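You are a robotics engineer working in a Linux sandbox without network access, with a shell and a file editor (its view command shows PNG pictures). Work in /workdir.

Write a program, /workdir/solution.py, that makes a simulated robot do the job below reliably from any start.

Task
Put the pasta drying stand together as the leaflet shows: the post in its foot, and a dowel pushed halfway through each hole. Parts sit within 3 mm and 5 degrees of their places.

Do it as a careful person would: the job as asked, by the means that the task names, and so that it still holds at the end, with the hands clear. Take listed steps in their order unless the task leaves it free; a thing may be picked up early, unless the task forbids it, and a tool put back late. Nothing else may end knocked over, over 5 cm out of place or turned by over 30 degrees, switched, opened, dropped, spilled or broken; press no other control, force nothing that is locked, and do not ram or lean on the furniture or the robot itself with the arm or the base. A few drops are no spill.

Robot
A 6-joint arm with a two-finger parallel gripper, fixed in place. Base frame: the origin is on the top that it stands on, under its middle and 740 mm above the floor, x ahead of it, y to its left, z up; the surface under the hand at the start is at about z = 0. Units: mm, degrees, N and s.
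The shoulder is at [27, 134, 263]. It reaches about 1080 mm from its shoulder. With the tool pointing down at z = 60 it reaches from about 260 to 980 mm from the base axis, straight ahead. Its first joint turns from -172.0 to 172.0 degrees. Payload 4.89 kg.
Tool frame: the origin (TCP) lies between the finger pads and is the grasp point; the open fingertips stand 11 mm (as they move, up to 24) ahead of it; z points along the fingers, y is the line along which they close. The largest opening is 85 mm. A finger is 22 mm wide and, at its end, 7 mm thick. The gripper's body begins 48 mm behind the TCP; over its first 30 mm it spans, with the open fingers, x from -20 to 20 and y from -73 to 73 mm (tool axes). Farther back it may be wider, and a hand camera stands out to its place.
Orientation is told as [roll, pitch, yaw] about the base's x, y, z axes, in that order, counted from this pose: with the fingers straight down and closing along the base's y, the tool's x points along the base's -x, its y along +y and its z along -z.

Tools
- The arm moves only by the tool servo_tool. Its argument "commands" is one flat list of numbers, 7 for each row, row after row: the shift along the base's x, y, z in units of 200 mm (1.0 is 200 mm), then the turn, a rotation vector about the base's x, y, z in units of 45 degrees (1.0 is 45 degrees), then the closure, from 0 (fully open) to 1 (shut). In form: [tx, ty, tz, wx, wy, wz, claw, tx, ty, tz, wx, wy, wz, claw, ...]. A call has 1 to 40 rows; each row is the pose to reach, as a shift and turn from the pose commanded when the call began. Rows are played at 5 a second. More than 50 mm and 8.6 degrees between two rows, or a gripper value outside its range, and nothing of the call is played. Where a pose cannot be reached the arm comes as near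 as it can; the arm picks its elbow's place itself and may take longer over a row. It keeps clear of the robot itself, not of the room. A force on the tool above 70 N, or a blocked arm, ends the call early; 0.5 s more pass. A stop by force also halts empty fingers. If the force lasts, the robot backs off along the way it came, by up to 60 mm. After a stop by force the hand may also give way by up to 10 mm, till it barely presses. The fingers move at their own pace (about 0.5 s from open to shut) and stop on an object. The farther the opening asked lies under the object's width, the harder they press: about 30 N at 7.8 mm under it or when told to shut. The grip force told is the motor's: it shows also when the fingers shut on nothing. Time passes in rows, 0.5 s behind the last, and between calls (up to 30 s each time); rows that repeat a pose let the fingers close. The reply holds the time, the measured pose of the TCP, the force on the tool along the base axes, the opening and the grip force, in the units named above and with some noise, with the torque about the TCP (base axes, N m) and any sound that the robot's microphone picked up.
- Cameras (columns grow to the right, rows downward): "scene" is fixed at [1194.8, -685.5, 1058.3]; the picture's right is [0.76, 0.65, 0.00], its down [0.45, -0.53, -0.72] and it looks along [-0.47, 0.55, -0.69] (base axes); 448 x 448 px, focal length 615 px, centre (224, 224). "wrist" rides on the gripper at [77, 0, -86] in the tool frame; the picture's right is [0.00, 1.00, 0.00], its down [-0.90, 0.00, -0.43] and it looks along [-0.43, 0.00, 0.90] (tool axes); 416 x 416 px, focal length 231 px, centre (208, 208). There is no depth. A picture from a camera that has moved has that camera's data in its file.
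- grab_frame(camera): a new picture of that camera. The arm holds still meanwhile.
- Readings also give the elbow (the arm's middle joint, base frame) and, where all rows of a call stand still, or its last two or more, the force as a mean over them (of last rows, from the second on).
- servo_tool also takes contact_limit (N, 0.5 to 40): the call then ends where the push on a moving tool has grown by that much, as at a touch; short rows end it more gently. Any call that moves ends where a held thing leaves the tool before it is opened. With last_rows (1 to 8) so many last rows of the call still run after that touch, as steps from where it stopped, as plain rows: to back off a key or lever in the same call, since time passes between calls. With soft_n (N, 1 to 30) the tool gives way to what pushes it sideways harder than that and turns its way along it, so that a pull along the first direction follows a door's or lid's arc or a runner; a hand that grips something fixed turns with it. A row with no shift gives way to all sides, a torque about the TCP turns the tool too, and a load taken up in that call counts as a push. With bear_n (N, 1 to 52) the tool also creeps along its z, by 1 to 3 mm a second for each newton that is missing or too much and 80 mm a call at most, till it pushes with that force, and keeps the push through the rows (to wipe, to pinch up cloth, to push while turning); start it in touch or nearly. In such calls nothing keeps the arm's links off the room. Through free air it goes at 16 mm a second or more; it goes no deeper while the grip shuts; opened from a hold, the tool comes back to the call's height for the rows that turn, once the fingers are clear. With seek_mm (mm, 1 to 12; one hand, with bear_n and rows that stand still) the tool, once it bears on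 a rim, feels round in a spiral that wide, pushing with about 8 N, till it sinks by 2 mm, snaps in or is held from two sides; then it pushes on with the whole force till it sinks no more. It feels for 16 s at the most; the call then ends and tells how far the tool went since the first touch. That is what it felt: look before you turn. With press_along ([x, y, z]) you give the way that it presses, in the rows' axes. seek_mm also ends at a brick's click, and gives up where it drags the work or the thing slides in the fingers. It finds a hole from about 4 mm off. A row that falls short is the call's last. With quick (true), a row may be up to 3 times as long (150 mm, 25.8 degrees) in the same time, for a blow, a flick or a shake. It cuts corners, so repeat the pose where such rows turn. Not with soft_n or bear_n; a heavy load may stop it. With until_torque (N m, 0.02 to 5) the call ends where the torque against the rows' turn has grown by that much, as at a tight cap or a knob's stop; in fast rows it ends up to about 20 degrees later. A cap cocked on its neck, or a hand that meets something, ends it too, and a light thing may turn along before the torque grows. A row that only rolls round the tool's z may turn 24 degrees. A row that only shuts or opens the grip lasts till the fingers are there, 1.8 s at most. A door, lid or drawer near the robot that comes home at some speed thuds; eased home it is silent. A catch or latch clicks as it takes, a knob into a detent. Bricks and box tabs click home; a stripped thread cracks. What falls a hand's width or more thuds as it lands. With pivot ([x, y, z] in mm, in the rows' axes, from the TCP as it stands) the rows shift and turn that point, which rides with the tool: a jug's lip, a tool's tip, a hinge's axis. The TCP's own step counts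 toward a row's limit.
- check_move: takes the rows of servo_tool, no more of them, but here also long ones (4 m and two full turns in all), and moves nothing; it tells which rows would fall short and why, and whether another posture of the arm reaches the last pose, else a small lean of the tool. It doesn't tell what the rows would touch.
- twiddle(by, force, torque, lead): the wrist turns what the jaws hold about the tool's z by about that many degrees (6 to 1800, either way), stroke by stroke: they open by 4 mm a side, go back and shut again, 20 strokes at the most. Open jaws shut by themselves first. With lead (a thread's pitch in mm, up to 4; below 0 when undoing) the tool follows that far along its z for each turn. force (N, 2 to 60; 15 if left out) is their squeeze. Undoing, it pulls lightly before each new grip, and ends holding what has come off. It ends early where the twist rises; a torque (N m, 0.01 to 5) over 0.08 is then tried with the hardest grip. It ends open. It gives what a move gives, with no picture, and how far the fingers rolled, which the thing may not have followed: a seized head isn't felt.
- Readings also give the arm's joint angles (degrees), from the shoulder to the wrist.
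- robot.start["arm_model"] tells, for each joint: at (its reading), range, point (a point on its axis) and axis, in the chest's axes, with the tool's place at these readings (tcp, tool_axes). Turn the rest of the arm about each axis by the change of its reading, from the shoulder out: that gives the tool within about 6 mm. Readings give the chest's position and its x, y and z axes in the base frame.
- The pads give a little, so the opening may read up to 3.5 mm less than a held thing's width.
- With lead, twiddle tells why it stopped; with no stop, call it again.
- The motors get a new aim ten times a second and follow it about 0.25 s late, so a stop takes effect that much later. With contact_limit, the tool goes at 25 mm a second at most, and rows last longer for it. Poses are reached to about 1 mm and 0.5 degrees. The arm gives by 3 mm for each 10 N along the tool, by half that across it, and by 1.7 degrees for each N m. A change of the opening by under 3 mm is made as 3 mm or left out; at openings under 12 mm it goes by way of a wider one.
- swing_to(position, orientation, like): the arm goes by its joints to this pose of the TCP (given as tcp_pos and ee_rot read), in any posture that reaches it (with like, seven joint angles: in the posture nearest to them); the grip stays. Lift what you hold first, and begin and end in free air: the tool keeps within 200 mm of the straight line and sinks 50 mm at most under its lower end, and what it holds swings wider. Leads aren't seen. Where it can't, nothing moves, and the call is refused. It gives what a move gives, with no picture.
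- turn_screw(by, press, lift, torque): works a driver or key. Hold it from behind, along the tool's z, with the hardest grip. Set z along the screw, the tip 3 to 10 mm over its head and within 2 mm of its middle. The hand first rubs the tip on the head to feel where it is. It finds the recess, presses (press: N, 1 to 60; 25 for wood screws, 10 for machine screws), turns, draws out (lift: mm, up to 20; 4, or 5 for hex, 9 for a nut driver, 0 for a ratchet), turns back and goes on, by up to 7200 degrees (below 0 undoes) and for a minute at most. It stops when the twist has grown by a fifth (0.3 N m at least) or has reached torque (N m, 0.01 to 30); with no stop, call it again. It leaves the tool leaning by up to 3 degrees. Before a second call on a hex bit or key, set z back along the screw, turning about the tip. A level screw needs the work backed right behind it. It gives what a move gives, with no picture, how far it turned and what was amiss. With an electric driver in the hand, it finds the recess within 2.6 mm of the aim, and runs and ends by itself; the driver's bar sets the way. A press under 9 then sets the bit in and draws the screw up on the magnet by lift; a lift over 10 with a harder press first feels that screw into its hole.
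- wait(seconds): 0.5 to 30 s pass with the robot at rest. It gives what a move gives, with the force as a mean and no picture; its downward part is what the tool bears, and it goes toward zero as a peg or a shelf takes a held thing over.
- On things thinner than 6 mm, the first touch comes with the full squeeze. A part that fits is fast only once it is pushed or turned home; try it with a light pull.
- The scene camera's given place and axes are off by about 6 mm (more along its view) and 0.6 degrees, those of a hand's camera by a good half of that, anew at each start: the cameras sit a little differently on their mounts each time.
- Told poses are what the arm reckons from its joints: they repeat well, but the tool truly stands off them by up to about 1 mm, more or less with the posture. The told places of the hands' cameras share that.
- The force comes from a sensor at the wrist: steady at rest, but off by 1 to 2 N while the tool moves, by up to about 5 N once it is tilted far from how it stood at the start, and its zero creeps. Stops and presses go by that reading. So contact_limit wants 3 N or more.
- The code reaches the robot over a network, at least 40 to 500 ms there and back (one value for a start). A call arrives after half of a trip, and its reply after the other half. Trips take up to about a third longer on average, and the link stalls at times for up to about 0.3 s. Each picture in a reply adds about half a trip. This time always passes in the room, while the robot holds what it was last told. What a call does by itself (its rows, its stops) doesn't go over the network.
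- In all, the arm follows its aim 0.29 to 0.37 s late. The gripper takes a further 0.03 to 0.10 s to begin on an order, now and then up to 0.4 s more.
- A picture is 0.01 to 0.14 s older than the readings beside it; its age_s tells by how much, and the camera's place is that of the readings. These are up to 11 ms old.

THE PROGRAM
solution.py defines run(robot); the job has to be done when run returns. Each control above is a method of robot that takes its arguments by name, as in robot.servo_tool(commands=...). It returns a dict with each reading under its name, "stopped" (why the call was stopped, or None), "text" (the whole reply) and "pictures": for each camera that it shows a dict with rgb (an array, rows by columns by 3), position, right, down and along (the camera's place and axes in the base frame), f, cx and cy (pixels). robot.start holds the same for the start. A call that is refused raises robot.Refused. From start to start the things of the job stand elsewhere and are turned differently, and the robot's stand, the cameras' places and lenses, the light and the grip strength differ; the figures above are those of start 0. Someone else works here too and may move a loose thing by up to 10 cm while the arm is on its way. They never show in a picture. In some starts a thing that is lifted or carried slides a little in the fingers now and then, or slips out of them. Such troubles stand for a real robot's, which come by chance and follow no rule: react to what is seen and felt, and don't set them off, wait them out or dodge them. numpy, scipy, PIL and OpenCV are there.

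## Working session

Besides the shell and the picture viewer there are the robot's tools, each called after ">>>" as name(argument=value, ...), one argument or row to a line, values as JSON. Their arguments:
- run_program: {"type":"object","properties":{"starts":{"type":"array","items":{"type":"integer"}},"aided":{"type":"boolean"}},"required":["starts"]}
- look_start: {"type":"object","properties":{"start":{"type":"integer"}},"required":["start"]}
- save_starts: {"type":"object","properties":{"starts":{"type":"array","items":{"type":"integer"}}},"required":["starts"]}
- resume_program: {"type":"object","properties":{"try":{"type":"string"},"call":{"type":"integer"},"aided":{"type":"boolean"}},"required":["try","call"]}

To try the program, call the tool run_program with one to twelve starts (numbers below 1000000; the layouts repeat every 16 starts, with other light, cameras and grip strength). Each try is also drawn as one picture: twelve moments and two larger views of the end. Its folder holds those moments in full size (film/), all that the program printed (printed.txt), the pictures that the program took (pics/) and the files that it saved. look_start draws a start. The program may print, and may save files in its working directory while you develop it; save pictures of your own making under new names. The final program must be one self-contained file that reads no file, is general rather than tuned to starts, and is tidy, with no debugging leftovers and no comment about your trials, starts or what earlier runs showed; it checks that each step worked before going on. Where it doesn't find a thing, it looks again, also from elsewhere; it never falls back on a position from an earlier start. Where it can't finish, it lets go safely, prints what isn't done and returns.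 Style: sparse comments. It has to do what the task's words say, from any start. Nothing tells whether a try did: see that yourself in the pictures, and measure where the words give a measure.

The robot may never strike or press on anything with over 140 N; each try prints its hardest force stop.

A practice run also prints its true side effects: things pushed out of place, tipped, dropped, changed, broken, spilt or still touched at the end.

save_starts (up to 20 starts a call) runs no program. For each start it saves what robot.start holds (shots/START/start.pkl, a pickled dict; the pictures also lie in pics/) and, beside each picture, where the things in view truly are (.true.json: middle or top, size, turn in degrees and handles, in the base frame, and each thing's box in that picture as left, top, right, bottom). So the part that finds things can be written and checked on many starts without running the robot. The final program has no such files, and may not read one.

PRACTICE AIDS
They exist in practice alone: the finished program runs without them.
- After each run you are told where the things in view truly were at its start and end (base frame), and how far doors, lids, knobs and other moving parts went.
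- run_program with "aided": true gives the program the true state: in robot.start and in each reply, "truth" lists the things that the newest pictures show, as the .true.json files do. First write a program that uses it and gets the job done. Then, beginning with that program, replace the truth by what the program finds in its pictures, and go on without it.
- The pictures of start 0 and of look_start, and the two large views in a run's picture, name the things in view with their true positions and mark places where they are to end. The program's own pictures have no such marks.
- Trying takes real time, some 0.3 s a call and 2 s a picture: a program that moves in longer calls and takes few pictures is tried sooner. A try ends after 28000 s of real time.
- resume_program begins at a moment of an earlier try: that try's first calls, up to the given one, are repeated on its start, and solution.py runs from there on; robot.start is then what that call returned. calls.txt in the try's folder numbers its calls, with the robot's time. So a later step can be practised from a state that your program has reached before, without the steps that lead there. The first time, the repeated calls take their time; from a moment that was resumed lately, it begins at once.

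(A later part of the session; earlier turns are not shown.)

```bash
cd /workdir; cat src/p4*.py src/p5*.py
```

```text
def ramp(values, low, high):
    return np.clip((values - low) / (high - low), 0, 1)


def paleness(colour):
    return colour @ np.float32([0, 0.4, 0.6])


def redness(colour):
    return colour @ np.float32([1, -1.7, 0.7])


def lying(middle, yaw):
    """The pose of a level rod."""
    return pose(middle, turn(yaw * Z) @ turn(90 * Y))


def spot_foot(views, middle, half):
    """(score, middle) of the best pale disc."""
    top = TopView(views, middle, half, 3.0, FOOT_TOP)
    pale = cv2.GaussianBlur(paleness(top.colour), (0, 0), 1)
    score = np.zeros(pale.shape, np.float32)
    for way in heading(np.arange(0, 360, 12.0)):
        (core, a), (inner, b), (outer, c) = (
            [np.roll(image, np.round(-way[1::-1] * radius / top.pitch).astype(int), (0, 1)) for image in (pale, top.seen)]
            for radius in (45, FOOT_R - 8, FOOT_R + 8))
        score += np.where(a & b & c, np.clip((np.minimum(inner, core + 0.1) - outer) / 0.2, -1, 1), 0.2) / 30
    value, row, column = next(top.peaks(score, 0, 1))
    return value, top.points[row, column] * (1, 1, 0)


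def spot_socket(views, middle):
    """The foot's pose, turned like the dark square in its middle."""
    def contrast(yaw):
        corners = middle + FOOT_TOP * Z + 11.5 * heading(yaw + np.arange(45, 360, 90.0))
        sides = middle + FOOT_TOP * Z + 12.5 * heading(yaw + np.arange(0, 360, 90.0))
        return sum(np.sum(paleness(view.sample(view.log, view.pixels(points))[0])) * sign
                   for view in views for points, sign in ((sides, 1), (corners, -1)))

    return level_pose(middle, max(np.arange(0, 90, 3.0), key=contrast))


def spot_dowels(views, middle, half, height=REST_Z):
    """Poses of thin pale bars over the table, the likeliest first."""
    top = TopView(views, middle, half, 2.5, height)
    channels = np.dstack([paleness(top.colour), top.colour @ np.float32([1, 0, -1])])

    def respond(beside):
        core, left, right = beside(0), beside(12.5), beside(-12.5)
        wood = ramp(np.maximum(np.maximum(left, right), beside(22))[..., 1], -0.35, -0.15)
        return wood * ramp(core[..., 0] - np.maximum(left, right)[..., 0], 0.0, 0.22) * ramp(core[..., 0], -0.25, 0.0)

    found = []
    for score, at, yaw in top.bars(channels, respond, 2 * DOWEL_HALF, 25, 30, 16):
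        if score > 0.55 and all(rod_distance(at, *rod_ends(T, DOWEL_HALF)) > 18 for T in found):
            found.append(lying(at, yaw))
    return found


def spot_post(views, middle, half):
    """Likely poses of the post, lying or standing, either way round."""
    def post_colour(top):
        colour = cv2.GaussianBlur(top.colour, (0, 0), 1)
        return ramp(redness(colour), 0.11, 0.19) * ramp(-colour[..., 1], 0.0, 0.2)

    def respond(beside):
        return np.minimum(beside(8), beside(-8))[..., 0] - np.maximum(beside(36), beside(-36))[..., 0]

    top = TopView(views, middle, half, 4.0, POST_R)
    bars = top.bars(post_colour(top), respond, 2 * POST_HALF - 10, 30, 40, 2, np.arange(0, 180, 3.0))
    votes = sum(post_colour(TopView([view], middle, half, 4.0, z)) for view in views for z in (40, 90, 140, 190, 240))
    peaks = top.peaks(votes - cv2.GaussianBlur(votes, (0, 0), 8), 40, 2)
    return ([lying(at, yaw + flip) for _, at, yaw in bars for flip in (0, 180)]
            + [pose(top.points[row, column] + (POST_HALF - POST_R) * Z) for _, row, column in peaks])


def spot_holes(views, T, filled=()):
    """(darkness, pose): the post turned about its axis so that its empty holes fall on the dark spots."""
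    def darkness(roll):
        total = 0.0
        for view, k, side in itertools.product(views, range(len(HOLES)), (1, -1)):
            H = T @ level_pose((0, 0, 0), roll) @ hole_pose(k)
            spots = place(H, [(16 * side, 0, z) for z in (0, -11, 11)])
            facing = unit(view.eye - spots[0]) @ H[:3, 0] * side
            log, seen = view.sample(view.log, view.pixels(spots))
            dark = np.clip(log[1:, 0].min() - log[0, 0], -0.5, 0.5) * (-1 if k in filled else 1)
            total += seen.all() * ramp(facing, 0.3, 0.6) * dark
        return total

    best = max(np.arange(0, 180, 4.0), key=darkness)
    return darkness(best), T @ level_pose((0, 0, 0), best)


def spot_grey(view, middle, half):
    """Points on the grey holders and whatever else is not of wood."""
    top = TopView([view], middle, half, 3.0, 20.0)
    return top.points[top.seen & (cv2.medianBlur(top.colour @ np.float32([1, 0, -1]), 3) < -0.42)]


def spot_leaflet(views, middle, half):
    """Likely poses of the leaflet: the middle of its lower edge, with the card on the side of y."""
    top = TopView(views, middle, half, 5.0, 0.0)
    channels = np.dstack([top.colour @ np.float32([-1, 0, 1]), top.colour[..., 2]])

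    def respond(beside):
        card, table = np.minimum(beside(10), beside(20)), np.minimum(beside(-10), beside(-20))
        return ramp(np.minimum(*np.moveaxis(card - table, -1, 0)), 0.05, 0.35) * ramp(card[..., 0], 0.1, 0.3)

    return [level_pose(at, yaw) for _, at, yaw in top.bars(channels, respond, 420, 60, 60, 5, np.arange(0, 360, 3.0))]


def spot_wall(views, middle, leaflet):
    """The wall behind the leaflet, found by the table's front edge, as a pose with y into it."""
    top = TopView(views, middle, 800, 5.0, 0.0)
    floor = cv2.GaussianBlur(redness(top.colour) - 0.3 * top.colour[..., 1], (0, 0), 1)
    inner = cv2.erode(top.seen.astype(np.uint8), np.ones((7, 7), np.uint8)) > 0
    slope, offsets = np.stack(np.gradient(floor)[::-1], -1)[inner], (top.points - middle)[inner]
    edges = []
    for yaw in azimuth(leaflet[:3, 0]) + np.arange(-35, 36):
        out = heading(yaw - 90)
        steps = np.bincount(np.clip(offsets @ out / 5, 0, 99).astype(int), np.clip(slope @ out[:2], -0.025, 0.025), 100)
        steps = np.convolve(steps[20:99], [1, 1, 1], "same")
        edges.append((steps.max(), 5 * np.argmax(steps) + 102.5, yaw))
    _, distance, yaw = max(edges)
    return level_pose(middle + heading(yaw + 90) * (TABLE_DEPTH - distance), yaw)
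def lathe(*profile):
    """Points of a turned shape round the z axis, from (height, radius) pairs."""
    return np.vstack([heading(np.arange(0, 360, 7.5)) * radius + height * Z for height, radius in profile])


def hole_pose(k):
    """A hole's frame in the post's: origin on the post's axis, x along the hole."""
    return level_pose(HOLES[k][0] * Z, HOLES[k][1])


class Model:
    """A part as convex solids, whose joint outline is seen, and openings (rim points, facing) in it."""

    def __init__(self, solids, openings=(), contrast=None):
        self.solids, self.openings, self.contrast = solids, openings, contrast

    def outline(self, view, T):
        """Points of the part's edges in its own frame, and their normals in the picture, away from the wood."""
        eye = place(inverse(T), view.eye)
        rims = [rim for rim, facing in self.openings if unit(eye - rim.mean(0)) @ facing > 0.55]
        hulls, points, normals = [], [], []
        for i, shape in enumerate(self.solids + rims):
            solid = i < len(self.solids)
            uv = np.clip(view.pixels(place(T, shape)), -5000, 5000)
            order = cv2.convexHull(uv.astype(np.float32), returnPoints=False)[:, 0]
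            hulls.append(uv[order].astype(np.float32))
            ring = np.append(order, order[0])
            sides = np.diff(uv[ring], axis=0)
            lengths = np.append(0, np.cumsum(np.linalg.norm(sides, axis=1) + 1e-6))
            at = np.linspace(0, lengths[-1], int(np.clip(lengths[-1] / (3 if solid else 2), 12, 400)), endpoint=False)
            normal = unit(sides[np.searchsorted(lengths, at, "right") - 1][:, ::-1] * (1, -1) + 1e-9)
            points.append(np.column_stack([np.interp(at, lengths, column) for column in shape[ring].T]))
            normals.append(normal if solid else -normal)
        for i, j in itertools.permutations(range(len(self.solids)), 2):
            bare = [cv2.pointPolygonTest(hulls[j], tuple(uv), True) < -1.5 for uv in view.pixels(place(T, points[i]))]
            points[i], normals[i] = points[i][bare], normals[i][bare]
        return np.vstack(points), np.vstack(normals)

    def edges(self, view, T, reach):
        """Outline points in plain sight, the edge found near each, its normal and whether it is a clear one."""
        points, normals = self.outline(view, T)
        uv = view.pixels(place(T, points))
        steps = np.arange(-reach - 1.5, reach + 1.51, 0.5)
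        across = uv[:, None] + normals[:, None] * steps[:, None]
        along = normals[:, None, ::-1] * (0.7, -0.7)
        profile, seen = view.sample(view.rgb, np.stack([across - along, across, across + along]))
        keep = seen.all((0, 2))
        profile = profile.mean(0)[keep]
        strength, steps = self.contrast(view, profile[:, :-4], profile[:, 4:]), steps[2:-2]
        best = np.argmax((strength * np.exp(-0.25 * (steps / reach) ** 2))[:, 1:-1], 1) + 1
        before, peak, after = (strength[np.arange(len(best)), best + i] for i in (-1, 0, 1))
        offset = steps[best] + 0.25 * np.clip((before - after) / np.minimum(before - 2 * peak + after, -1e-6), -2, 2)
        return points[keep], uv[keep] + normals[keep] * offset[:, None], normals[keep], peak > 1


def paler(view, inside, outside):
    weights = np.float32([0.1, 0.35, 0.55])
    return (inside - outside) @ weights / (4 + 0.03 * np.mean(inside @ weights if inside.size else 0))


def unlike(view, inside, outside):
    return np.linalg.norm(inside - outside, axis=-1) / 14


def off_a_dowel(view, inside, outside):
    return np.maximum(paler(view, inside, outside), 0.6 * unlike(view, inside, outside))


def off_the_post(view, inside, outside):
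    """A change of colour with the post's dark red on its inner side."""
    own, other = (ramp(redness(np.log(rgb + 10) - view.table), 0.08, 0.19) for rgb in (inside, outside))
    return unlike(view, inside, outside) * (0.15 + 0.85 * own) * (1.2 - 0.5 * other)


def square(half, height):
    return box_corners((-half, half), (-half, half), (height,))


def bore_rims():
    rim = lathe((14.6, 5.4))
    return [(place(T, rim), T[:3, 2]) for k in range(len(HOLES)) for side in (90, -90)
            for T in [hole_pose(k) @ pose(rotation=turn(side * Y))]]


POST_TRUNK = lathe((SHOULDER, POST_R), (117.5, POST_R), (122, 7))
POST_KNOB = lathe((122, 7.3), (132, 12.6), (POST_HALF, 7))
POST_TENON = np.vstack([square(TENON, SHOULDER), square(TENON, 2 - POST_HALF), square(TENON - 2, -POST_HALF)])
BARE_POST = Model([POST_TRUNK, POST_KNOB, POST_TENON], contrast=off_the_post)
POST = Model([POST_TRUNK, POST_KNOB, POST_TENON], bore_rims(), off_the_post)
SEATED_POST = Model([POST_TRUNK, POST_KNOB], bore_rims(), off_the_post)
DISC = Model([lathe((FOOT_TOP - 1.5, FOOT_R))], contrast=paler)
FOOT = Model(DISC.solids, [(square(SOCKET + 0.5, FOOT_TOP - 1), Z)], paler)
DOWEL_SHAPE = lathe((-DOWEL_HALF, 4), (1.2 - DOWEL_HALF, DOWEL_R), (DOWEL_HALF - 1.2, DOWEL_R), (DOWEL_HALF, 4))
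DOWEL = Model([DOWEL_SHAPE], contrast=off_a_dowel)
LEAFLET = Model([np.vstack([LEAFLET_TOP, LEAFLET_TOP * X])], contrast=paler)


def misfits(view, T, found, camera=None):
    points, uv, normals, _ = found
    return np.sum((view.pixels(place(T, points), camera) - uv) * normals, 1)


def fit(model, views, T, frame, spread, reaches=(5, 3, 2)):
    """Moves pose T onto the edges in the views. spread: how far it may be off along and about the axes of frame.
    Returns the pose and the share of the visible outline that lies on an edge, less if the part's ends do not."""
    spread, local = np.append(spread, 0.2), inverse(frame) @ T
    x = np.zeros(7)

    def moved(x):
        return frame @ nudge(x[:6] * spread[:6]) @ local

    for reach in reaches:
        found = [model.edges(view, moved(x), reach) for view in views]

        def errors(x):
            return np.concatenate([misfits(view, moved(x), f) + x[6] * spread[6] for view, f in zip(views, found)])

        good = np.concatenate([f[3] for f in found])
        if good.sum() < 10:
            return T, 0.0
        scale = 0.25 * reach

        def softened(x):
            e = errors(x)[good] / scale
            return np.append(np.sign(e) * np.sqrt(np.log1p(e * e)) * scale, 0.7 * x)

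        x = least_squares(softened, x, diff_step=1e-3, max_nfev=12).x
    T, hit = moved(x), good & (np.abs(errors(x)) < 1)
    ends = np.abs(np.concatenate([
        np.sum(unit(view.pixels(place(T, points + Z)) - view.pixels(place(T, points)) + 1e-9) * normals, 1)
        for view, (points, _, normals, _) in zip(views, found)])) > 0.7
    return T, float(min(hit.mean(), 0.2 + hit[ends].sum() / max(ends.sum(), 1)))


def fit_resting(model, views, T, reaches, roll=0.0):
    """Fits a thing that lies or stands on something level."""
    if T[2, 2] > 0.9:
        return fit(model, views, T, T, (10, 10, 0.1, 0.02, 0.02, roll + 0.02), reaches)
    return fit(model, views, T, level_pose(T[:3, 3], azimuth(T[:3, 2])), (15, 10, 0.1, roll + 0.02, 0.02, 3), reaches)


def find_post(views, middle, half):
    """The loose post's pose, or None."""
    found = []
    for T in spot_post(views, middle, half):
        T, share = fit_resting(BARE_POST, views, T, (10, 5, 3))
        darkness, T = spot_holes(views, T)
        found.append((share + darkness / (8 * len(views)), T))
    T, share = fit_resting(POST, views, max(found, key=lambda pair: pair[0])[1], (4, 3, 2), roll=5)
    return T if share > 0.45 else None


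def find_leaflet(views, middle):
    found = [fit(LEAFLET, views, T, T, (40, 15, 0.1, 0.1, 0.1, 4), (14, 7, 4, 2)) for T in spot_leaflet(views, middle, 800)]
    T, share = max(found, key=lambda pair: pair[1])
    return T if share > 0.55 else None


def settle_dowel(views, T, reaches):
    """Fits a loose dowel: on its rest or on the table if it can be, or else at any slant."""
    frame = level_pose(T[:3, 3], azimuth(T[:3, 2]))
    T, share = fit(DOWEL, views, T, frame, (8, 4, 4, 0.01, 0.1 if len(views) == 1 else 1, 2), reaches)
    for height in (REST_Z, DOWEL_R):
        if abs(T[2, 3] - height) < 4 and abs(T[2, 2]) < 0.035:
            return fit_resting(DOWEL, views, lying(np.append(T[:2, 3], height), azimuth(T[:3, 2])), (4, 2))
    return T, share


def find_dowels(view, middle, half):
    found = []
    for height in (REST_Z, DOWEL_R):
        for T in spot_dowels([view], middle, half, height):
            T, share = settle_dowel([view], T, (6, 4, 2))
            if share > 0.6 and T[2, 3] < 45 and all(np.linalg.norm((T - other)[:3, 3]) > 15 for other in found):
                found.append(T)
    return found


def fit_mount(views, mount, foot):
    """The hand camera's true place on the tool and the foot's pose, from several views of the foot."""
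    spread = np.array([6, 6, 6, 1, 1, 1, 20, 20, 0.5, 0.1, 0.1, 10, 0.3])
    x = np.zeros(13)

    def poses(x):
        return mount @ nudge(x[:6] * spread[:6]), foot @ nudge(x[6:12] * spread[6:12])

    for reach in (12, 8, 5, 3, 2, 2):
        model = FOOT if reach < 6 else DISC
        for view in views:
            view.set_mount(poses(x)[0])
        found = [model.edges(view, poses(x)[1], reach) for view in views]
        good = np.concatenate([f[3] for f in found])

        def errors(x):
            camera, T = poses(x)
            return np.concatenate([misfits(v, T, f, v.tool @ camera) for v, f in zip(views, found)]) + x[12] * spread[12]

        def softened(x):
            e = errors(x)[good] / (0.25 * reach)
            return np.append(np.sign(e) * np.sqrt(np.log1p(e * e)) * 0.25 * reach, 1.5 * x)

        x = least_squares(softened, x, diff_step=1e-3, max_nfev=15).x
    return (*poses(x), float(np.mean(good & (np.abs(errors(x)) < 1))))
```

```bash
cd /workdir; cat src/p6*.py
```

```text
def hand_turn(yaw, lean, roll=0.0):
    """The tool pointing down, with the camera looking towards yaw, the fingers leaning that way, rolled about it."""
    return turn(yaw * Z) @ turn(roll * X) @ turn(-lean * Y) @ DOWN


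def grip_pose(point, R, ahead, width):
    """The tool with the point between its pads, drawn back if need be to keep the fingertips off the table."""
    tips = box_corners((-11, 11), (-width / 2 - 12, width / 2 + 12), (fingertip(width) - ahead,))
    ahead += max(0, 1.5 - point[2] - np.min(tips @ R[2])) / max(-R[2, 2], 0.1)
    return pose(point - ahead * R[:, 2], R) if ahead < fingertip(width) else None


def drawn_back(T, distance):
    return shifted(T, -distance * T[:3, 2])


def cheapest(options):
    """The option of the lowest finite cost among (cost, option) pairs, or None."""
    cost, option = min(options, key=lambda pair: pair[0], default=(np.inf, None))
    return option if cost < np.inf else None


class Arm:
    """Moves the tool and takes pictures."""

    def __init__(self, robot):
        self.robot, self.reply = robot, robot.start
        self.kin = Kinematics(robot.start)
        self.room = Room(self.kin)
        self.goal = self.tool
        self.opening = FULL_OPENING
        self.load = None
        self.failures = 0
        self.mount = inverse(self.tool) @ camera_pose(robot.start["pictures"]["wrist"])

    @property
    def tool(self):
        return tool_pose(self.reply)

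    @property
    def joints(self):
        return np.delete(self.reply["joint angles"], 2)

    @property
    def width(self):
        return self.reply["grip_width"]

    def play(self, poses, learn=0.5, **options):
        """Runs through the poses; False if the arm was stopped. learn: how much of a miss to make up for later."""
        poses = list(poses)
        while poses:
            spins = [turn_between(self.goal, T) for T in poses[:40]]
            count = next((i for i, spin in enumerate(spins) if np.linalg.norm(spin) > 150), len(spins))
            rows = [np.r_[(T[:3, 3] - self.goal[:3, 3]) / 200, spin / 45, 1 - self.opening / FULL_OPENING]
                    for T, spin in zip(poses[:count], spins)]
            self.reply = self.robot.servo_tool(commands=[float(v) for v in np.concatenate(rows)], **options)
            self.goal, poses = poses[count - 1], poses[count:]
            miss, twist = self.tool[:3, 3] - self.goal[:3, 3], turn_between(self.goal, self.tool)
            if self.reply["stopped"] or np.linalg.norm(miss) > 8 or np.linalg.norm(twist) > 4:
                self.goal = self.tool
                return False
            if not poses:
                self.goal = pose(self.goal[:3, 3] + learn * miss, turn(learn * twist) @ self.goal[:3, :3])
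        return True

    def slide(self, *corners, step=25.0, **options):
        """Straight moves through the corners."""
        poses = [T for a, b in zip((self.goal,) + corners, corners) for T in line(a, b, step)]
        return self.play(poses + poses[-1:] * 2, **options)

    def travel(self, T):
        """A planned move through free air."""
        goal = self.kin.solve(T)[0]
        way = None if np.isnan(goal).any() else self.room.route(self.joints, goal, self.width, self.load)
        if way is None:
            raise Trouble("no free way for the arm")
        step, angle = (42, 7.5) if self.load is None else (28, 5.5)
        fine = np.vstack([np.linspace(a, b, 4, endpoint=False) for a, b in zip(way, way[1:])])
        poses, last, before = [], self.goal, self.goal
        for ahead in list(self.kin.forward(fine)[0]) + [T]:
            if (np.linalg.norm(ahead[:3, 3] - last[:3, 3]) > step
                    or np.linalg.norm(turn_between(last, ahead)) > angle) and before is not last:
                poses += line(last, before, 45, 8)
                last = before
            before = ahead
        if not self.play(poses + line(last, T, 15, 3) + [T]):
            raise Trouble("the arm was stopped on its way (%s)" % self.reply["stopped"])

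    def set_opening(self, opening):
        self.opening = opening
        self.play([self.goal] * 3, learn=0)

    def force(self):
        return np.array(self.reply.get("mean force", self.reply["ft_force"]))

    def look(self):
        return View(self.robot.grab_frame(camera="wrist")["pictures"]["wrist"], self.mount, self.tool, self.width)

    def overview(self):
        picture = self.robot.grab_frame(camera="scene")["pictures"]["scene"]
        return View(picture, camera_pose(picture))

    def look_at(self, target, distances, yaws=np.arange(0, 360, 15), leans=(-10, 5, -25)):
        """Takes a picture of the target from the handiest free place, past the load. Earlier options are preferred."""
        rays = [self.mount[:3, :3] @ unit(np.array([side, -0.38, 1])) for side in ((0,) if self.load is None else (-0.4, 0.4))]
        options, costs = [], []
        for (i, distance), (j, lean), roll, yaw, ray in itertools.product(
                enumerate(distances), enumerate(leans), (0, 15, -15), yaws, rays):
            R = hand_turn(yaw, lean, roll)
            options.append(pose(target - R @ (self.mount[:3, 3] + distance * ray), R))
            costs.append(400 * (i + j + (roll != 0)))
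        q = self.kin.solve(options)
        gaps = self.room.clearance(q, self.width, self.load)
        costs = np.where(gaps > 22, costs + self.room.effort(self.joints, q) + 15 * np.maximum(50 - gaps, 0), np.inf)
        for best in np.argsort(costs + self.whim(len(costs)) * 40)[:4]:
            if costs[best] < np.inf and self.room.route(self.joints, q[best], self.width, self.load) is not None:
                self.travel(options[best])
                return self.look()
        raise Trouble("no free place to look from")

    def whim(self, count=None):
        """Random extra costs, so that a step which failed is not done the same way again."""
        return self.room.random.uniform(0, 12 * self.failures, count)
```

```bash
cd /workdir; cat src/p7*.py
```

```text
def rod_frame(T, flip):
    """A frame with x along a rod, or against it, and z as nearly upward as can be."""
    x = T[:3, 2] * (-1 if flip else 1)
    y = unit(np.cross(Z if abs(x[2]) < 0.9 else X, x))
    return np.column_stack([x, y, np.cross(x, y)])


def dowel_in(hole, depth, pitch=0.0, roll=0.0, yaw=0.0):
    """A dowel on the x axis of a hole's frame, its tip this far past the post's axis and dipping by pitch."""
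    line_frame = hole @ pose(rotation=turn(yaw * Z) @ turn(pitch * Y) @ turn(roll * X))
    return line_frame @ lying((depth - DOWEL_HALF) * X, 0)


def dowel_hold(lean, tip, ahead=15.0):
    """A dowel's pose in the tool frame, with its tip this far from the fingers."""
    R = hand_turn(0, lean)
    return inverse(pose(-ahead * R[:, 2], R)) @ lying((tip - DOWEL_HALF) * X, 0)


class Job:
    # Ways to hold a dowel: the tool's lean, the length ahead of the fingers, how near they can come to the post's axis.
    GRIPS = ((25, 178, 48), (20, 145, 55), (12, 105, 70))
    SHOULDER_SWEEP = 232.0
    PIVOT_Z, PLAY = 15.0, 2.0

    def __init__(self, robot):
        self.arm = Arm(robot)
        self.room = self.arm.room
        self.foot = self.post = self.way_back = None
        self.seated = False
        self.loose = []
        self.filled = {}

    def persist(self, name, step, *args, tries=5):
        for self.arm.failures in range(tries):
            try:
                step(*args)
                self.arm.failures = 0
                return True
            except Trouble as trouble:
                print("%s: %s" % (name, trouble))
                self.let_go()
        self.arm.failures = 0
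        return False

    def note_obstacles(self):
        upright = self.post is not None and self.post[2, 2] > 0.9
        self.room.rods = [(*rod_ends(self.post, POST_HALF - 15), POST_R)] if upright else []
        self.room.rods += [(*rod_ends(self.post @ dowel_in(hole_pose(k), DOWEL_HALF + offset), DOWEL_HALF), DOWEL_R)
                           for k, offset in self.filled.items()]

    # Finding things

    def rise(self, middle):
        arm = self.arm
        up = max(0.0, 380 - arm.goal[2, 3]) * Z
        for inward in (0, 0.3, 0.6):
            T = shifted(arm.goal, up + inward * up[2] * unit((middle - arm.goal[:3, 3]) * (1, 1, 0)))
            if self.room.clearance(arm.kin.solve(T), arm.width)[0] > 12:
                break
        arm.slide(T, step=40)

    def look_down(self, q1, radius, yaw):
        """A picture from high up, with the first joint as near to q1 as is free."""
        arm = self.arm
        for q1 in np.linspace(max(q1, -103), max(arm.joints[0], -103), 12):
            position = arm.kin.base * (1, 1, 0) + radius * heading(q1) + arm.kin.side_wrist * heading(q1 + 90) + 480 * Z
            T = pose(position, hand_turn(q1 + yaw, -10))
            if self.room.clearance(arm.kin.solve(T), arm.width)[0] > 50:
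                arm.travel(T)
                break
        view = arm.look()
        view.set_mount(arm.mount, 14)
        return view

    def look_round(self, middle):
        arm = self.arm
        way = (middle - arm.kin.base)[:2]
        q1 = azimuth(way) - np.degrees(np.arcsin(min(1, arm.kin.side_wrist / np.linalg.norm(way))))
        arm.set_opening(FULL_OPENING)
        return [self.look_down(q1 + arm.room.random.uniform(-5, 5) * arm.failures, radius, yaw + arm.whim() / 3)
                for radius, yaw in ((520, 135), (720, 45), (720, -45), (520, -135))]

    def survey(self):
        """Finds the parts and what stands in the way, and learns how the hand's camera sits."""
        arm, room = self.arm, self.room
        scene = arm.overview()
        middle = scene.point_at(scene.centre, 0)
        score, foot = spot_foot([scene], middle, 700)
        middle = foot if score > 0.5 else middle
        self.rise(middle)
        views = [self.look_down(arm.joints[0], 520, 160)]
        room.leaflet = find_leaflet(views, arm.kin.base)
        views += self.look_round(middle)
        score, middle = spot_foot(views, middle, 600)
        if score < 0.6:
            raise Trouble("the foot was not found")
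        mount, self.foot, _ = fit_mount(views, arm.mount, spot_socket(views, middle))
        for view in views:
            view.set_mount(mount, 14)
        room.leaflet = find_leaflet(views, middle)
        self.post = find_post(views, middle, 800)
        if room.leaflet is None or self.post is None:
            raise Trouble("the leaflet or the post was not found")
        room.wall, room.ceiling = spot_wall(views, middle, room.leaflet), room.CLUTTER
        self.note_obstacles()
        self.make_room()
        self.calibrate()
        for view in views:
            view.set_mount(arm.mount, 4)
        self.loose = spot_dowels(views, middle, 800)

    def make_room(self):
        """Eases the leaflet back where its corner stands in the way of the arm's shoulder."""
        arm, room = self.arm, self.room
        for _ in range(3):
            radii = np.linalg.norm((place(room.leaflet, LEAFLET_TOP) - arm.kin.base)[:, :2], axis=1)
            if radii.min() > self.SHOULDER_SWEEP - 5:
                return
            back, options = room.leaflet[:3, 1], []
            for along, lean, roll in itertools.product((150, 125, 100), (15, 25), np.arange(-45, 46, 9)):
                R = hand_turn(azimuth(back), lean, roll)
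                point = place(room.leaflet, (along * (-1, 1)[np.argmin(radii)], 65, 110))
                touch = pose(point - fingertip(0) * R[:, 2], R)
                way = [shifted(touch, 40 * Z - 40 * back), shifted(touch, -35 * back)]
                options.append((room.work_cost(way, 0) + (150 - along) / 5 + abs(roll) / 9, way + [touch]))
            way = cheapest(options)
            if way is None:
                raise Trouble("the leaflet is in the way of the arm")
            arm.set_opening(0)
            arm.travel(way[0])
            arm.slide(way[1])
            arm.slide(shifted(way[2], min(55, self.SHOULDER_SWEEP - radii.min() - 4) * back), step=5, contact_limit=15)
            arm.slide(way[0])
            arm.set_opening(FULL_OPENING)
            leaflet = find_leaflet([self.look_down(arm.joints[0], 560, yaw) for yaw in (120, 160)], arm.kin.base)
            if leaflet is None:
                raise Trouble("the leaflet was not found again")
            room.leaflet = leaflet
        raise Trouble("the leaflet stays in the way of the arm")

    def calibrate(self):
        arm = self.arm
        middle, views = self.foot[:3, 3] * (1, 1, 0), []
        out = azimuth(middle - arm.kin.base)
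        for yaw, lean, distance in ((-110, -10, 330), (-60, 15, 230), (-10, -30, 260), (40, -10, 200), (90, 12, 280),
                                    (130, -10, 230)):
            try:
                views.append(arm.look_at(middle + FOOT_TOP * Z, distance + np.array([0, 60, 130]),
                                         out + yaw + np.array([-15, 0, 15]), (lean, -10)))
            except Trouble:
                continue
        if len(views) < 4:
            raise Trouble("too few views of the foot")
        mount, foot, share = fit_mount(views, arm.mount, spot_socket(views, spot_foot(views, middle, 250)[1]))
        if share < 0.85:
            raise Trouble("the views of the foot disagree")
        arm.mount, self.foot = mount, foot

    def locate_foot(self, view):
        """Follows the foot in a view; True if it has moved."""
        model = DISC if self.seated else FOOT
        foot, share = fit_resting(model, [view], self.foot, (5, 3, 2))
        if share < 0.6:
            middle = spot_foot([view], self.foot[:3, 3], 280)[1]
            middle = fit_resting(DISC, [view], level_pose(middle, 0), (6, 3))[0][:3, 3]
            foot, share = fit_resting(model, [view], spot_socket([view], middle), (4, 2, 2), roll=5)
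            if share < 0.5:
                raise Trouble("the foot was not found")
        moved = np.linalg.norm((foot - self.foot)[:2, 3])
        if moved > 1.5:
            self.foot = foot
        return moved > 5

    # Taking and letting go

    def take(self, grasp, lift, width):
        arm = self.arm
        arm.slide(drawn_back(grasp, 35))
        if not arm.slide(grasp, step=5, contact_limit=6):
            raise Trouble("the fingers met something")
        opening = arm.opening
        arm.set_opening(0)
        if abs(arm.width - width + 1) > 3:
            raise Trouble("the fingers closed on nothing, or on something else")
        self.way_back = ([grasp] + lift, opening)
        if not arm.slide(*lift, step=12):
            raise Trouble("it did not come up")

    def release(self, opening, distance=60):
        arm = self.arm
        arm.set_opening(opening)
        arm.load = self.way_back = None
        ways = [drawn_back(arm.goal, distance), shifted(arm.goal, distance * Z), drawn_back(arm.goal, distance / 3)]
        free = [T for T in ways if self.room.work_cost([arm.goal, T], opening) < np.inf]
        arm.slide((free + ways[-1:])[0], step=15)

    def let_go(self):
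        """Lays down what is held where it came from, and gets the fingers clear."""
        arm = self.arm
        if self.way_back is not None and arm.width > 5:
            way, opening = self.way_back
            try:
                arm.travel(way[-1])
            except Trouble:
                way = [shifted(arm.goal, -arm.goal[2, 3] * Z)]
            arm.slide(*way[::-1], step=5, contact_limit=4)
            self.release(opening)
        elif arm.opening < FULL_OPENING:
            self.release(max(arm.opening, arm.width + 14))

    # The post

    def locate_post(self):
        for _ in range(3):
            if self.post is not None:
                self.note_obstacles()
                middle = self.post[:3, 3]
                self.arm.set_opening(FULL_OPENING)
                if self.post[2, 2] > 0.9:
                    view = self.arm.look_at(middle + 20 * Z, (290, 350, 430), leans=(25, 15, 35, 0))
                else:
                    view = self.arm.look_at(middle, (270, 330, 420), leans=(-10, -25, 5))
                self.post = find_post([view], middle, 300)
                if self.post is not None:
                    self.note_obstacles()
                    return view
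            self.post = find_post(self.look_round(self.foot[:3, 3]), self.foot[:3, 3], 800)
        raise Trouble("the post was not found")

    def seat_for(self, held):
        """The cheapest tool pose that has the held post in the socket, and its cost."""
        options = []
        for yaw in (0, 90, 180, 270):
            T = level_pose(np.append(self.foot[:2, 3], SEAT_Z), azimuth(self.foot[:3, 0]) + yaw) @ inverse(held)
            way = [shifted(T, 75 * Z), T, drawn_back(T, 60)]
            effort = self.room.effort(self.arm.joints, np.nan_to_num(self.arm.kin.solve(T)[0]))
            options.append((self.room.work_cost(way, 50) + effort / 200, T))
        return min(options, key=lambda pair: pair[0])

    def plan_post_grasp(self, view):
        arm, post = self.arm, self.post
        standing = post[2, 2] > 0.9
        things = [spot_grey(view, post[:3, 3], 220), self.foot[:3, 3] + FOOT_R * heading(np.arange(0, 360, 3.0))]
        things = np.vstack(things + [np.linspace(*rod_ends(T, DOWEL_HALF), 60) for T in self.loose]) * (1, 1, 0)
        things = things[rod_distance(things, *(rod_ends(post, POST_HALF) * (1, 1, 0) + [0 * Z, Z])) > POST_R + 2]
        things = np.vstack([things + z * Z for z in (8, 18, 28)])
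        self.room.rods, options = [], []
        for along, (yaw, lean), roll in itertools.product(
                (40, 20, 0, 60, -25, 85), ((0, -45), (0, -35), (0, -25), (180, 25), (0, -12), (180, 12)),
                np.arange(0, 360, 20) if standing else (0, 7, -7, 14, -14)):
            R = rod_frame(post, False) @ hand_turn(yaw, lean, roll)
            grasp = grip_pose(place(post, along * Z), R, 8, 2 * POST_R)
            if grasp is not None:
                local = place(inverse(grasp), things)
                gap = min(box_distance(local, (-11, -31, -60), (11, 31, 22)).min(),
                          box_distance(local, (-15, -53, -90), (15, 53, -22)).min())
                cost = abs(along - 30) / 8 + (45 - abs(lean)) / 2 + yaw / 30 + 6 * max(0, 6 - gap) + arm.whim()
                options.append((cost + (0 if standing else abs(roll) / 2), grasp))
        best = (np.inf, None)
        for cost, grasp in sorted(options, key=lambda pair: pair[0]):
            if cost < best[0]:
                cost += self.room.work_cost([drawn_back(grasp, 80), grasp, shifted(grasp, 60 * Z)], 46)
            if cost < best[0]:
                best = min(best, (cost + self.seat_for(inverse(grasp) @ post)[0], grasp), key=lambda pair: pair[0])
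        self.note_obstacles()
        if best[0] == np.inf:
            raise Trouble("no way to take the post")
        return best[1]

    def take_post(self):
        """Returns the post's pose in the tool frame."""
        arm = self.arm
        view = self.locate_post()
        held = inverse(self.plan_post_grasp(view)) @ self.post
        arm.set_opening(46 if self.post[2, 2] < 0.9 else 60)
        arm.travel(drawn_back(self.post @ inverse(held), 80))
        near = arm.look()
        post, share = fit_resting(POST, [near], self.post, (6, 3, 2), roll=3)
        if share < 0.45 or np.linalg.norm((post - self.post)[:3, 3]) > 8:
            raise Trouble("the post is not where it was")
        self.post = fit(POST, [view, near], post, post, (1, 1, 1, 0.3, 0.3, 3), (3, 2))[0]
        grasp = self.post @ inverse(held)
        self.room.rods = []
        self.take(grasp, [shifted(grasp, 60 * Z)], 2 * POST_R)
        arm.load = rod_spheres(held, POST_HALF, POST_R)
        return held

    def look_at_held_post(self, view, held):
        T = view.tool @ held
        frame = pose(view.tool[:3, 3], T[:3, :3])
        T, share = fit(POST, [view], T, frame, (2, 2, 4, 2, 2, 4), (14, 7, 4, 2))
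        if share < 0.45:
            raise Trouble("the post has shifted in the fingers")
        view.hide([place(T, shape) for shape in POST.solids], 3)
        return inverse(view.tool) @ T

    def lower_post(self, seat):
        """Lowers the tenon into the socket; True if the post's shoulder came to rest on the foot."""
        arm = self.arm
        arm.slide(shifted(seat, 32 * Z))
        arm.slide(shifted(seat, 28 * Z))
        touched = not arm.slide(shifted(seat, -3.5 * Z), step=2.5, contact_limit=5)
        touched = touched or arm.force()[2] > 3
        return touched and abs(arm.tool[2, 3] - seat[2, 3]) < 3

    def seat_post(self):
        arm = self.arm
        held = self.take_post()
        for miss in range(6):
            if miss % 2 == 0:
                view = arm.look_at(self.foot[:3, 3] + FOOT_TOP * Z, (300, 360, 440), leans=(-25, -10, 5))
                held = self.look_at_held_post(view, held)
                self.locate_foot(view)
            cost, seat = self.seat_for(held)
            if cost == np.inf:
                raise Trouble("no way to bring the post to the foot")
            target = seat @ held
            arm.travel(shifted(seat, 60 * Z))
            held = self.look_at_held_post(arm.look(), held)
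            if self.lower_post(target @ inverse(held)):
                break
            arm.slide(shifted(seat, 60 * Z))
        else:
            raise Trouble("the tenon did not go into the socket")
        self.release(52)
        self.post, self.seated = target, True
        self.note_obstacles()
        try:
            self.check_stand((0, 3))
        except Trouble:
            self.seated = False
            raise

    def check_stand(self, holes):
        """Looks across these holes, and measures the foot, the post and every dowel in sight."""
        arm, views = self.arm, []
        arm.set_opening(FULL_OPENING if arm.load is None else 0)
        for k in holes:
            hole = self.post @ hole_pose(k)
            yaws = azimuth(hole[:3, 0]) + np.add.outer([90, 270], [0, -15, 15, -30, 30]).ravel()
            views.append(arm.look_at(hole[:3, 3] * (1, 1, 0.5) + 70 * Z, (340, 400, 470), yaws, (5, -10, 20)))
            moved = self.locate_foot(views[-1])
            self.post = level_pose(np.append(self.foot[:2, 3], SEAT_Z), azimuth(self.post[:3, 0]))
            if moved:
                self.post = spot_holes(views[-1:], self.post, self.filled)[1]
            self.note_obstacles()
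        pivot = level_pose(np.append(self.foot[:2, 3], self.PIVOT_Z), 0)
        post, share = fit(SEATED_POST, views, self.post, pivot, (0.3, 0.3, 0.3, 0.5, 0.5, 1), (7, 4, 2))
        if share < 0.4 or abs(post[2, 3] - SEAT_Z) > 3:
            raise Trouble("the post is not seated in the foot")
        self.post = post
        self.note_obstacles()
        return views

    def tilt(self):
        return np.degrees(np.arccos(min(1.0, self.post[2, 2])))

    def straighten_post(self):
        """Stands the post upright by its knob if it has stuck at a slant in the socket."""
        arm = self.arm
        upright = level_pose(np.append(self.foot[:2, 3], SEAT_Z), azimuth(self.post[:3, 0]))
        knobs = [place(T, 132 * Z) for T in (self.post, upright)]
        ways = [[grip_pose(point, hand_turn(yaw, 0), 13, 25) for point in (knobs[0] + 50 * Z, *knobs)] for yaw in range(0, 360, 30)]
        self.room.rods = []
        way = cheapest((self.room.work_cost(way, 45) + self.room.effort(arm.joints, np.nan_to_num(arm.kin.solve(way[0])[0])) / 100, way)
                       for way in ways)
        self.note_obstacles()
        if way is None:
            raise Trouble("no way to the post's knob")
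        arm.set_opening(45)
        arm.travel(way[0])
        if not arm.slide(way[1], step=5, contact_limit=5):
            raise Trouble("the fingers met the post")
        arm.set_opening(0)
        arm.slide(way[2], step=2)
        arm.slide(shifted(way[2], -3 * Z), step=1, contact_limit=4)
        self.release(45)

    # The dowels

    def hole_frame(self, k, side):
        hole = self.post @ hole_pose(k)
        return level_pose(hole[:3, 3], azimuth(hole[:3, 0]) + side)

    def plan_insertion(self, k, held, depths):
        """(side, roll) from which a dowel held like this can be moved between these depths, or None."""
        load, options = rod_spheres(held, DOWEL_HALF, DOWEL_R), []
        for side, roll in itertools.product((0, 180), (0, 12, -12, 24, -24)):
            way = [dowel_in(self.hole_frame(k, side), depth, 2, roll) @ inverse(held) for depth in depths]
            options.append((self.room.work_cost(way, 10, load) + abs(roll) / 2 + self.arm.whim(), (side, roll)))
        return cheapest(options)

    def plan_pick(self, dowels, lean, tip):
        """(dowel, its pose in the tool frame, the way up) for the handiest of these dowels, or None."""
        arm, options = self.arm, []
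        for dowel, flip, roll in itertools.product(dowels, (False, True), (0, 8, -8, 16, -16)):
            R = rod_frame(dowel, flip)
            point = dowel[:3, 3] + (DOWEL_HALF - tip) * R[:, 0]
            grasp = grip_pose(point, R @ hand_turn(0, lean, roll), 15, 2 * DOWEL_R)
            if grasp is None:
                continue
            held = dowel_hold(lean, tip, (point - grasp[:3, 3]) @ grasp[:3, 2])
            out = R[:, 0] * np.sign(R[:, 0] @ (point - arm.kin.base)) * (1, 1, 0)
            cost = self.room.work_cost([drawn_back(grasp, 55), grasp], 30) + abs(roll) + arm.whim()
            if cost < np.inf:
                cost += self.room.effort(arm.joints, arm.kin.solve(grasp)[0]) / 150
                for draw in (0, 50, 100):
                    lift = [shifted(grasp, draw * a * out + b * Z) for a, b in ((0, 22), (1, 24), (1, 75))]
                    extra = self.room.work_cost(lift, 10, rod_spheres(held, DOWEL_HALF, DOWEL_R))
                    options.append((cost + extra + draw / 20, (grasp @ held, held, lift)))
        return cheapest(options)

    def plan_dowel(self, k, dowels):
        for lean, tip, nearest in self.GRIPS:
            pick = self.plan_pick(dowels, lean, tip)
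            entry = pick and self.plan_insertion(k, pick[1], (-60, tip - nearest))
            if entry:
                return (*pick, entry, tip - nearest)
        return None

    def locate_dowel(self, k):
        """A close view of a loose dowel that can be brought to hole k, and the plan for it."""
        arm, searched = self.arm, 0
        arm.set_opening(FULL_OPENING)
        while searched < 3:
            plan = self.plan_dowel(k, self.loose)
            if plan is None:
                views, searched = self.look_round(self.foot[:3, 3]), searched + 1
                self.loose = [T for z in (REST_Z, DOWEL_R) for T in spot_dowels(views, self.foot[:3, 3], 850, z)]
                continue
            middle = plan[0][:3, 3]
            view = arm.look_at(middle, (320, 390, 470))
            seen = find_dowels(view, middle, 280)
            self.loose = [T for T in self.loose if np.linalg.norm(T[:3, 3] - middle) > (125 if seen else 15)]
            plan = self.plan_dowel(k, seen)
            if plan is not None:
                self.loose = [T for T in self.loose if all(np.linalg.norm((T - S)[:3, 3]) > 30 for S in seen)] + seen
                return view, plan
        raise Trouble("no loose dowel was found within reach")

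    def push(self, k, hole, held, roll, depth, end):
        """Slides the held dowel through the hole in short steps, easing it where it binds.
        Returns the depth reached. The post leans with the push, so the dowel dips as much and overshoots by the play."""
        arm = self.arm
        sign = 1 if end > depth else -1
        height = hole[2, 3]
        stop = end + sign * (height - self.PIVOT_Z) * np.radians(self.PLAY)
        limit = min(1.5, 290 / height)

        def tool(depth, pitch=self.PLAY, yaw=0.0):
            return dowel_in(shifted(hole, 0.5 * Z), depth, sign * pitch, roll, yaw) @ inverse(held)

        arm.slide(tool(depth), step=12)
        zero, easings = arm.force(), [(3.2, 0), (0.8, 0), (2, 1.8), (2, -1.8), (3.2, 1.8), (0.8, -1.8)]
        slant = (self.PLAY, 0.0)
        while depth != stop:
            step = 10 if depth < 30 else 16
            ahead = stop if abs(stop - depth) <= step + 2 else depth + sign * step
            free = arm.slide(tool(ahead, *slant), step=5 if depth < 30 else 8)
            if arm.width < 5:
                raise Trouble("the dowel slipped out of the fingers")
            if free and (zero - arm.force()) @ hole[:3, 0] * sign < limit:
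                depth = ahead
            elif depth < -5 or not easings:
                arm.slide(tool(depth, *slant), step=5)
                return depth
            else:
                depth -= sign * 4
                arm.slide(tool(depth, *slant), step=4)
                slant = easings.pop(0)
        arm.slide(tool(end, 0, slant[1]), step=4)
        return end

    def aim(self, k, held, side, roll):
        """Holds the dowel before hole k and measures both in one picture. Returns the hole's frame and the hold."""
        arm = self.arm
        arm.travel(dowel_in(shifted(self.hole_frame(k, side), -6 * Z), -60, 2, roll) @ inverse(held))
        view = arm.look()
        frame = pose(place(view.tool, 15 * Z), (view.tool @ held)[:3, :3])
        dowel, share = fit(DOWEL, [view], view.tool @ held, frame, (1, 0.5, 3, 0.3, 1.5, 0.01), (12, 6, 3, 2))
        if share < 0.5:
            raise Trouble("the dowel has shifted in the fingers")
        view.hide([place(dowel, DOWEL_SHAPE)], 2)
        pivot = pose(np.append(self.foot[:2, 3], self.PIVOT_Z), self.hole_frame(k, side)[:3, :3])
        post, share = fit(SEATED_POST, [view], self.post, pivot, (0.05, 1, 1, 0.5, 0.02, 0.05), (7, 4, 2))
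        hole = level_pose((post @ hole_pose(k))[:3, 3], azimuth(pivot[:3, 0]))
        return hole if share > 0.45 else None, inverse(view.tool) @ dowel

    def insert_dowel(self, k):
        arm = self.arm
        view, (dowel, held, lift, (side, roll), reach) = self.locate_dowel(k)
        arm.set_opening(30)
        arm.travel(drawn_back(dowel @ inverse(held), 55))
        near = arm.look()
        seen, share = fit_resting(DOWEL, [near], dowel, (8, 4, 2))
        if share < 0.5 or np.linalg.norm((seen - dowel)[:3, 3]) > 8:
            raise Trouble("the dowel is not where it was")
        shift = (seen - dowel)[:3, 3]
        self.take(shifted(dowel @ inverse(held), shift), [shifted(T, shift) for T in lift], 2 * DOWEL_R)
        arm.load = rod_spheres(held, DOWEL_HALF, DOWEL_R)
        end = min(DOWEL_HALF, reach - 8) if reach < DOWEL_HALF else DOWEL_HALF
        for dy, dz in ((0, 0), (0, -1), (0, 1.5), (1.2, 0), (-1.2, 0)):
            hole, held = self.aim(k, held, side, roll)
            if hole is None:
                self.check_stand([k])
                side, roll = self.plan_insertion(k, held, (-60, reach)) or (side, roll)
                continue
            hole = hole @ pose((0, dy, dz))
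            depth = self.push(k, hole, held, roll, -24, end)
            if depth > 30:
                break
            arm.slide(*[dowel_in(hole, d, -1.5, roll) @ inverse(held) for d in (depth - 4, -25, -60)], step=6)
        else:
            raise Trouble("the dowel did not go into the hole")
        self.loose = [T for T in self.loose if np.linalg.norm((T - dowel)[:3, 3]) > 15]
        self.release(24)
        self.filled[k] = (depth - DOWEL_HALF) * (1 if side == 0 else -1)
        self.note_obstacles()

    def measure_dowel(self, k, views):
        """Finds how far the dowel in hole k is from its middle; True if it is there."""
        hole = self.post @ hole_pose(k)
        found = [fit(DOWEL, views, dowel_in(hole, DOWEL_HALF + self.filled[k] + guess), hole,
                     (6, 0.1, 0.1, 0.01, 0.5, 1), (8, 4, 2)) for guess in (0, -14, 14)]
        dowel, share = max(found, key=lambda pair: pair[1])
        if share > 0.45:
            self.filled[k] = place(inverse(hole), dowel[:3, 3])[0]
        return dowel if share > 0.45 else None

    def centre_dowel(self, k):
        arm = self.arm
        for _ in range(4):
            dowel = self.measure_dowel(k, self.check_stand([k]))
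            if dowel is None:
                raise Trouble("the dowel was not seen in its hole")
            if abs(self.filled[k]) < 1.2:
                return
            options = []
            for side, lean, roll, grip in itertools.product((0, 180), (12, 0, 22), (0, 12, -12, 24, -24), (95, 75, 115)):
                depth = DOWEL_HALF + self.filled[k] * (1 if side == 0 else -1)
                held = dowel_hold(lean, DOWEL_HALF + grip)
                way = [dowel_in(self.hole_frame(k, side), d, 0, roll) @ inverse(held) for d in (depth, DOWEL_HALF + 8)]
                if depth < DOWEL_HALF + 10:
                    cost = self.room.work_cost([drawn_back(way[0], 50)] + way, 26) + abs(roll) / 2 + abs(grip - 95) / 4
                    options.append((cost + 10 * (depth > DOWEL_HALF) + arm.whim(), (side, roll, held, depth, way[0])))
            if cheapest(options) is None:
                raise Trouble("no way to the dowel")
            side, roll, held, depth, grasp = cheapest(options)
            arm.set_opening(26)
            arm.travel(drawn_back(grasp, 50))
            if not arm.slide(grasp, step=5, contact_limit=4):
                raise Trouble("the fingers met the dowel")
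            arm.set_opening(0)
            depth = self.push(k, self.hole_frame(k, side), held, roll, depth, DOWEL_HALF)
            self.release(24)
            self.filled[k] = (depth - DOWEL_HALF) * (1 if side == 0 else -1)
            self.note_obstacles()
        raise Trouble("the dowel does not stay centred")

    def fill_hole(self, k):
        if k not in self.filled:
            self.insert_dowel(k)
        self.centre_dowel(k)

    def finish(self):
        for _ in range(3):
            views = self.check_stand((1, 4))
            off = [k for k in self.filled if self.measure_dowel(k, views) is None or abs(self.filled[k]) > 2]
            if not off and self.tilt() < 0.7:
                return
            for k in off:
                self.centre_dowel(k)
            if not off:
                self.straighten_post()
        raise Trouble("the stand does not stay true")

    def do(self):
        """Returns what is not done."""
        if not self.persist("looking round", self.survey, tries=3):
            return ["everything"]
        if not self.persist("post", self.seat_post, tries=7):
            return ["the post", "all dowels"]
        undone = ["dowel %d" % (k + 1) for k in range(len(HOLES)) if not self.persist("dowel %d" % (k + 1), self.fill_hole, k)]
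        if not self.persist("last check", self.finish, tries=3):
            undone.append("the last check")
        return undone


def run(robot):
    job = Job(robot)
    try:
        undone = job.do()
    except robot.Refused as refusal:
        undone = ["the rest of the job (%s)" % refusal]
    job.let_go()
    print("Not done: " + ", ".join(undone) if undone else "The stand is assembled.")
```

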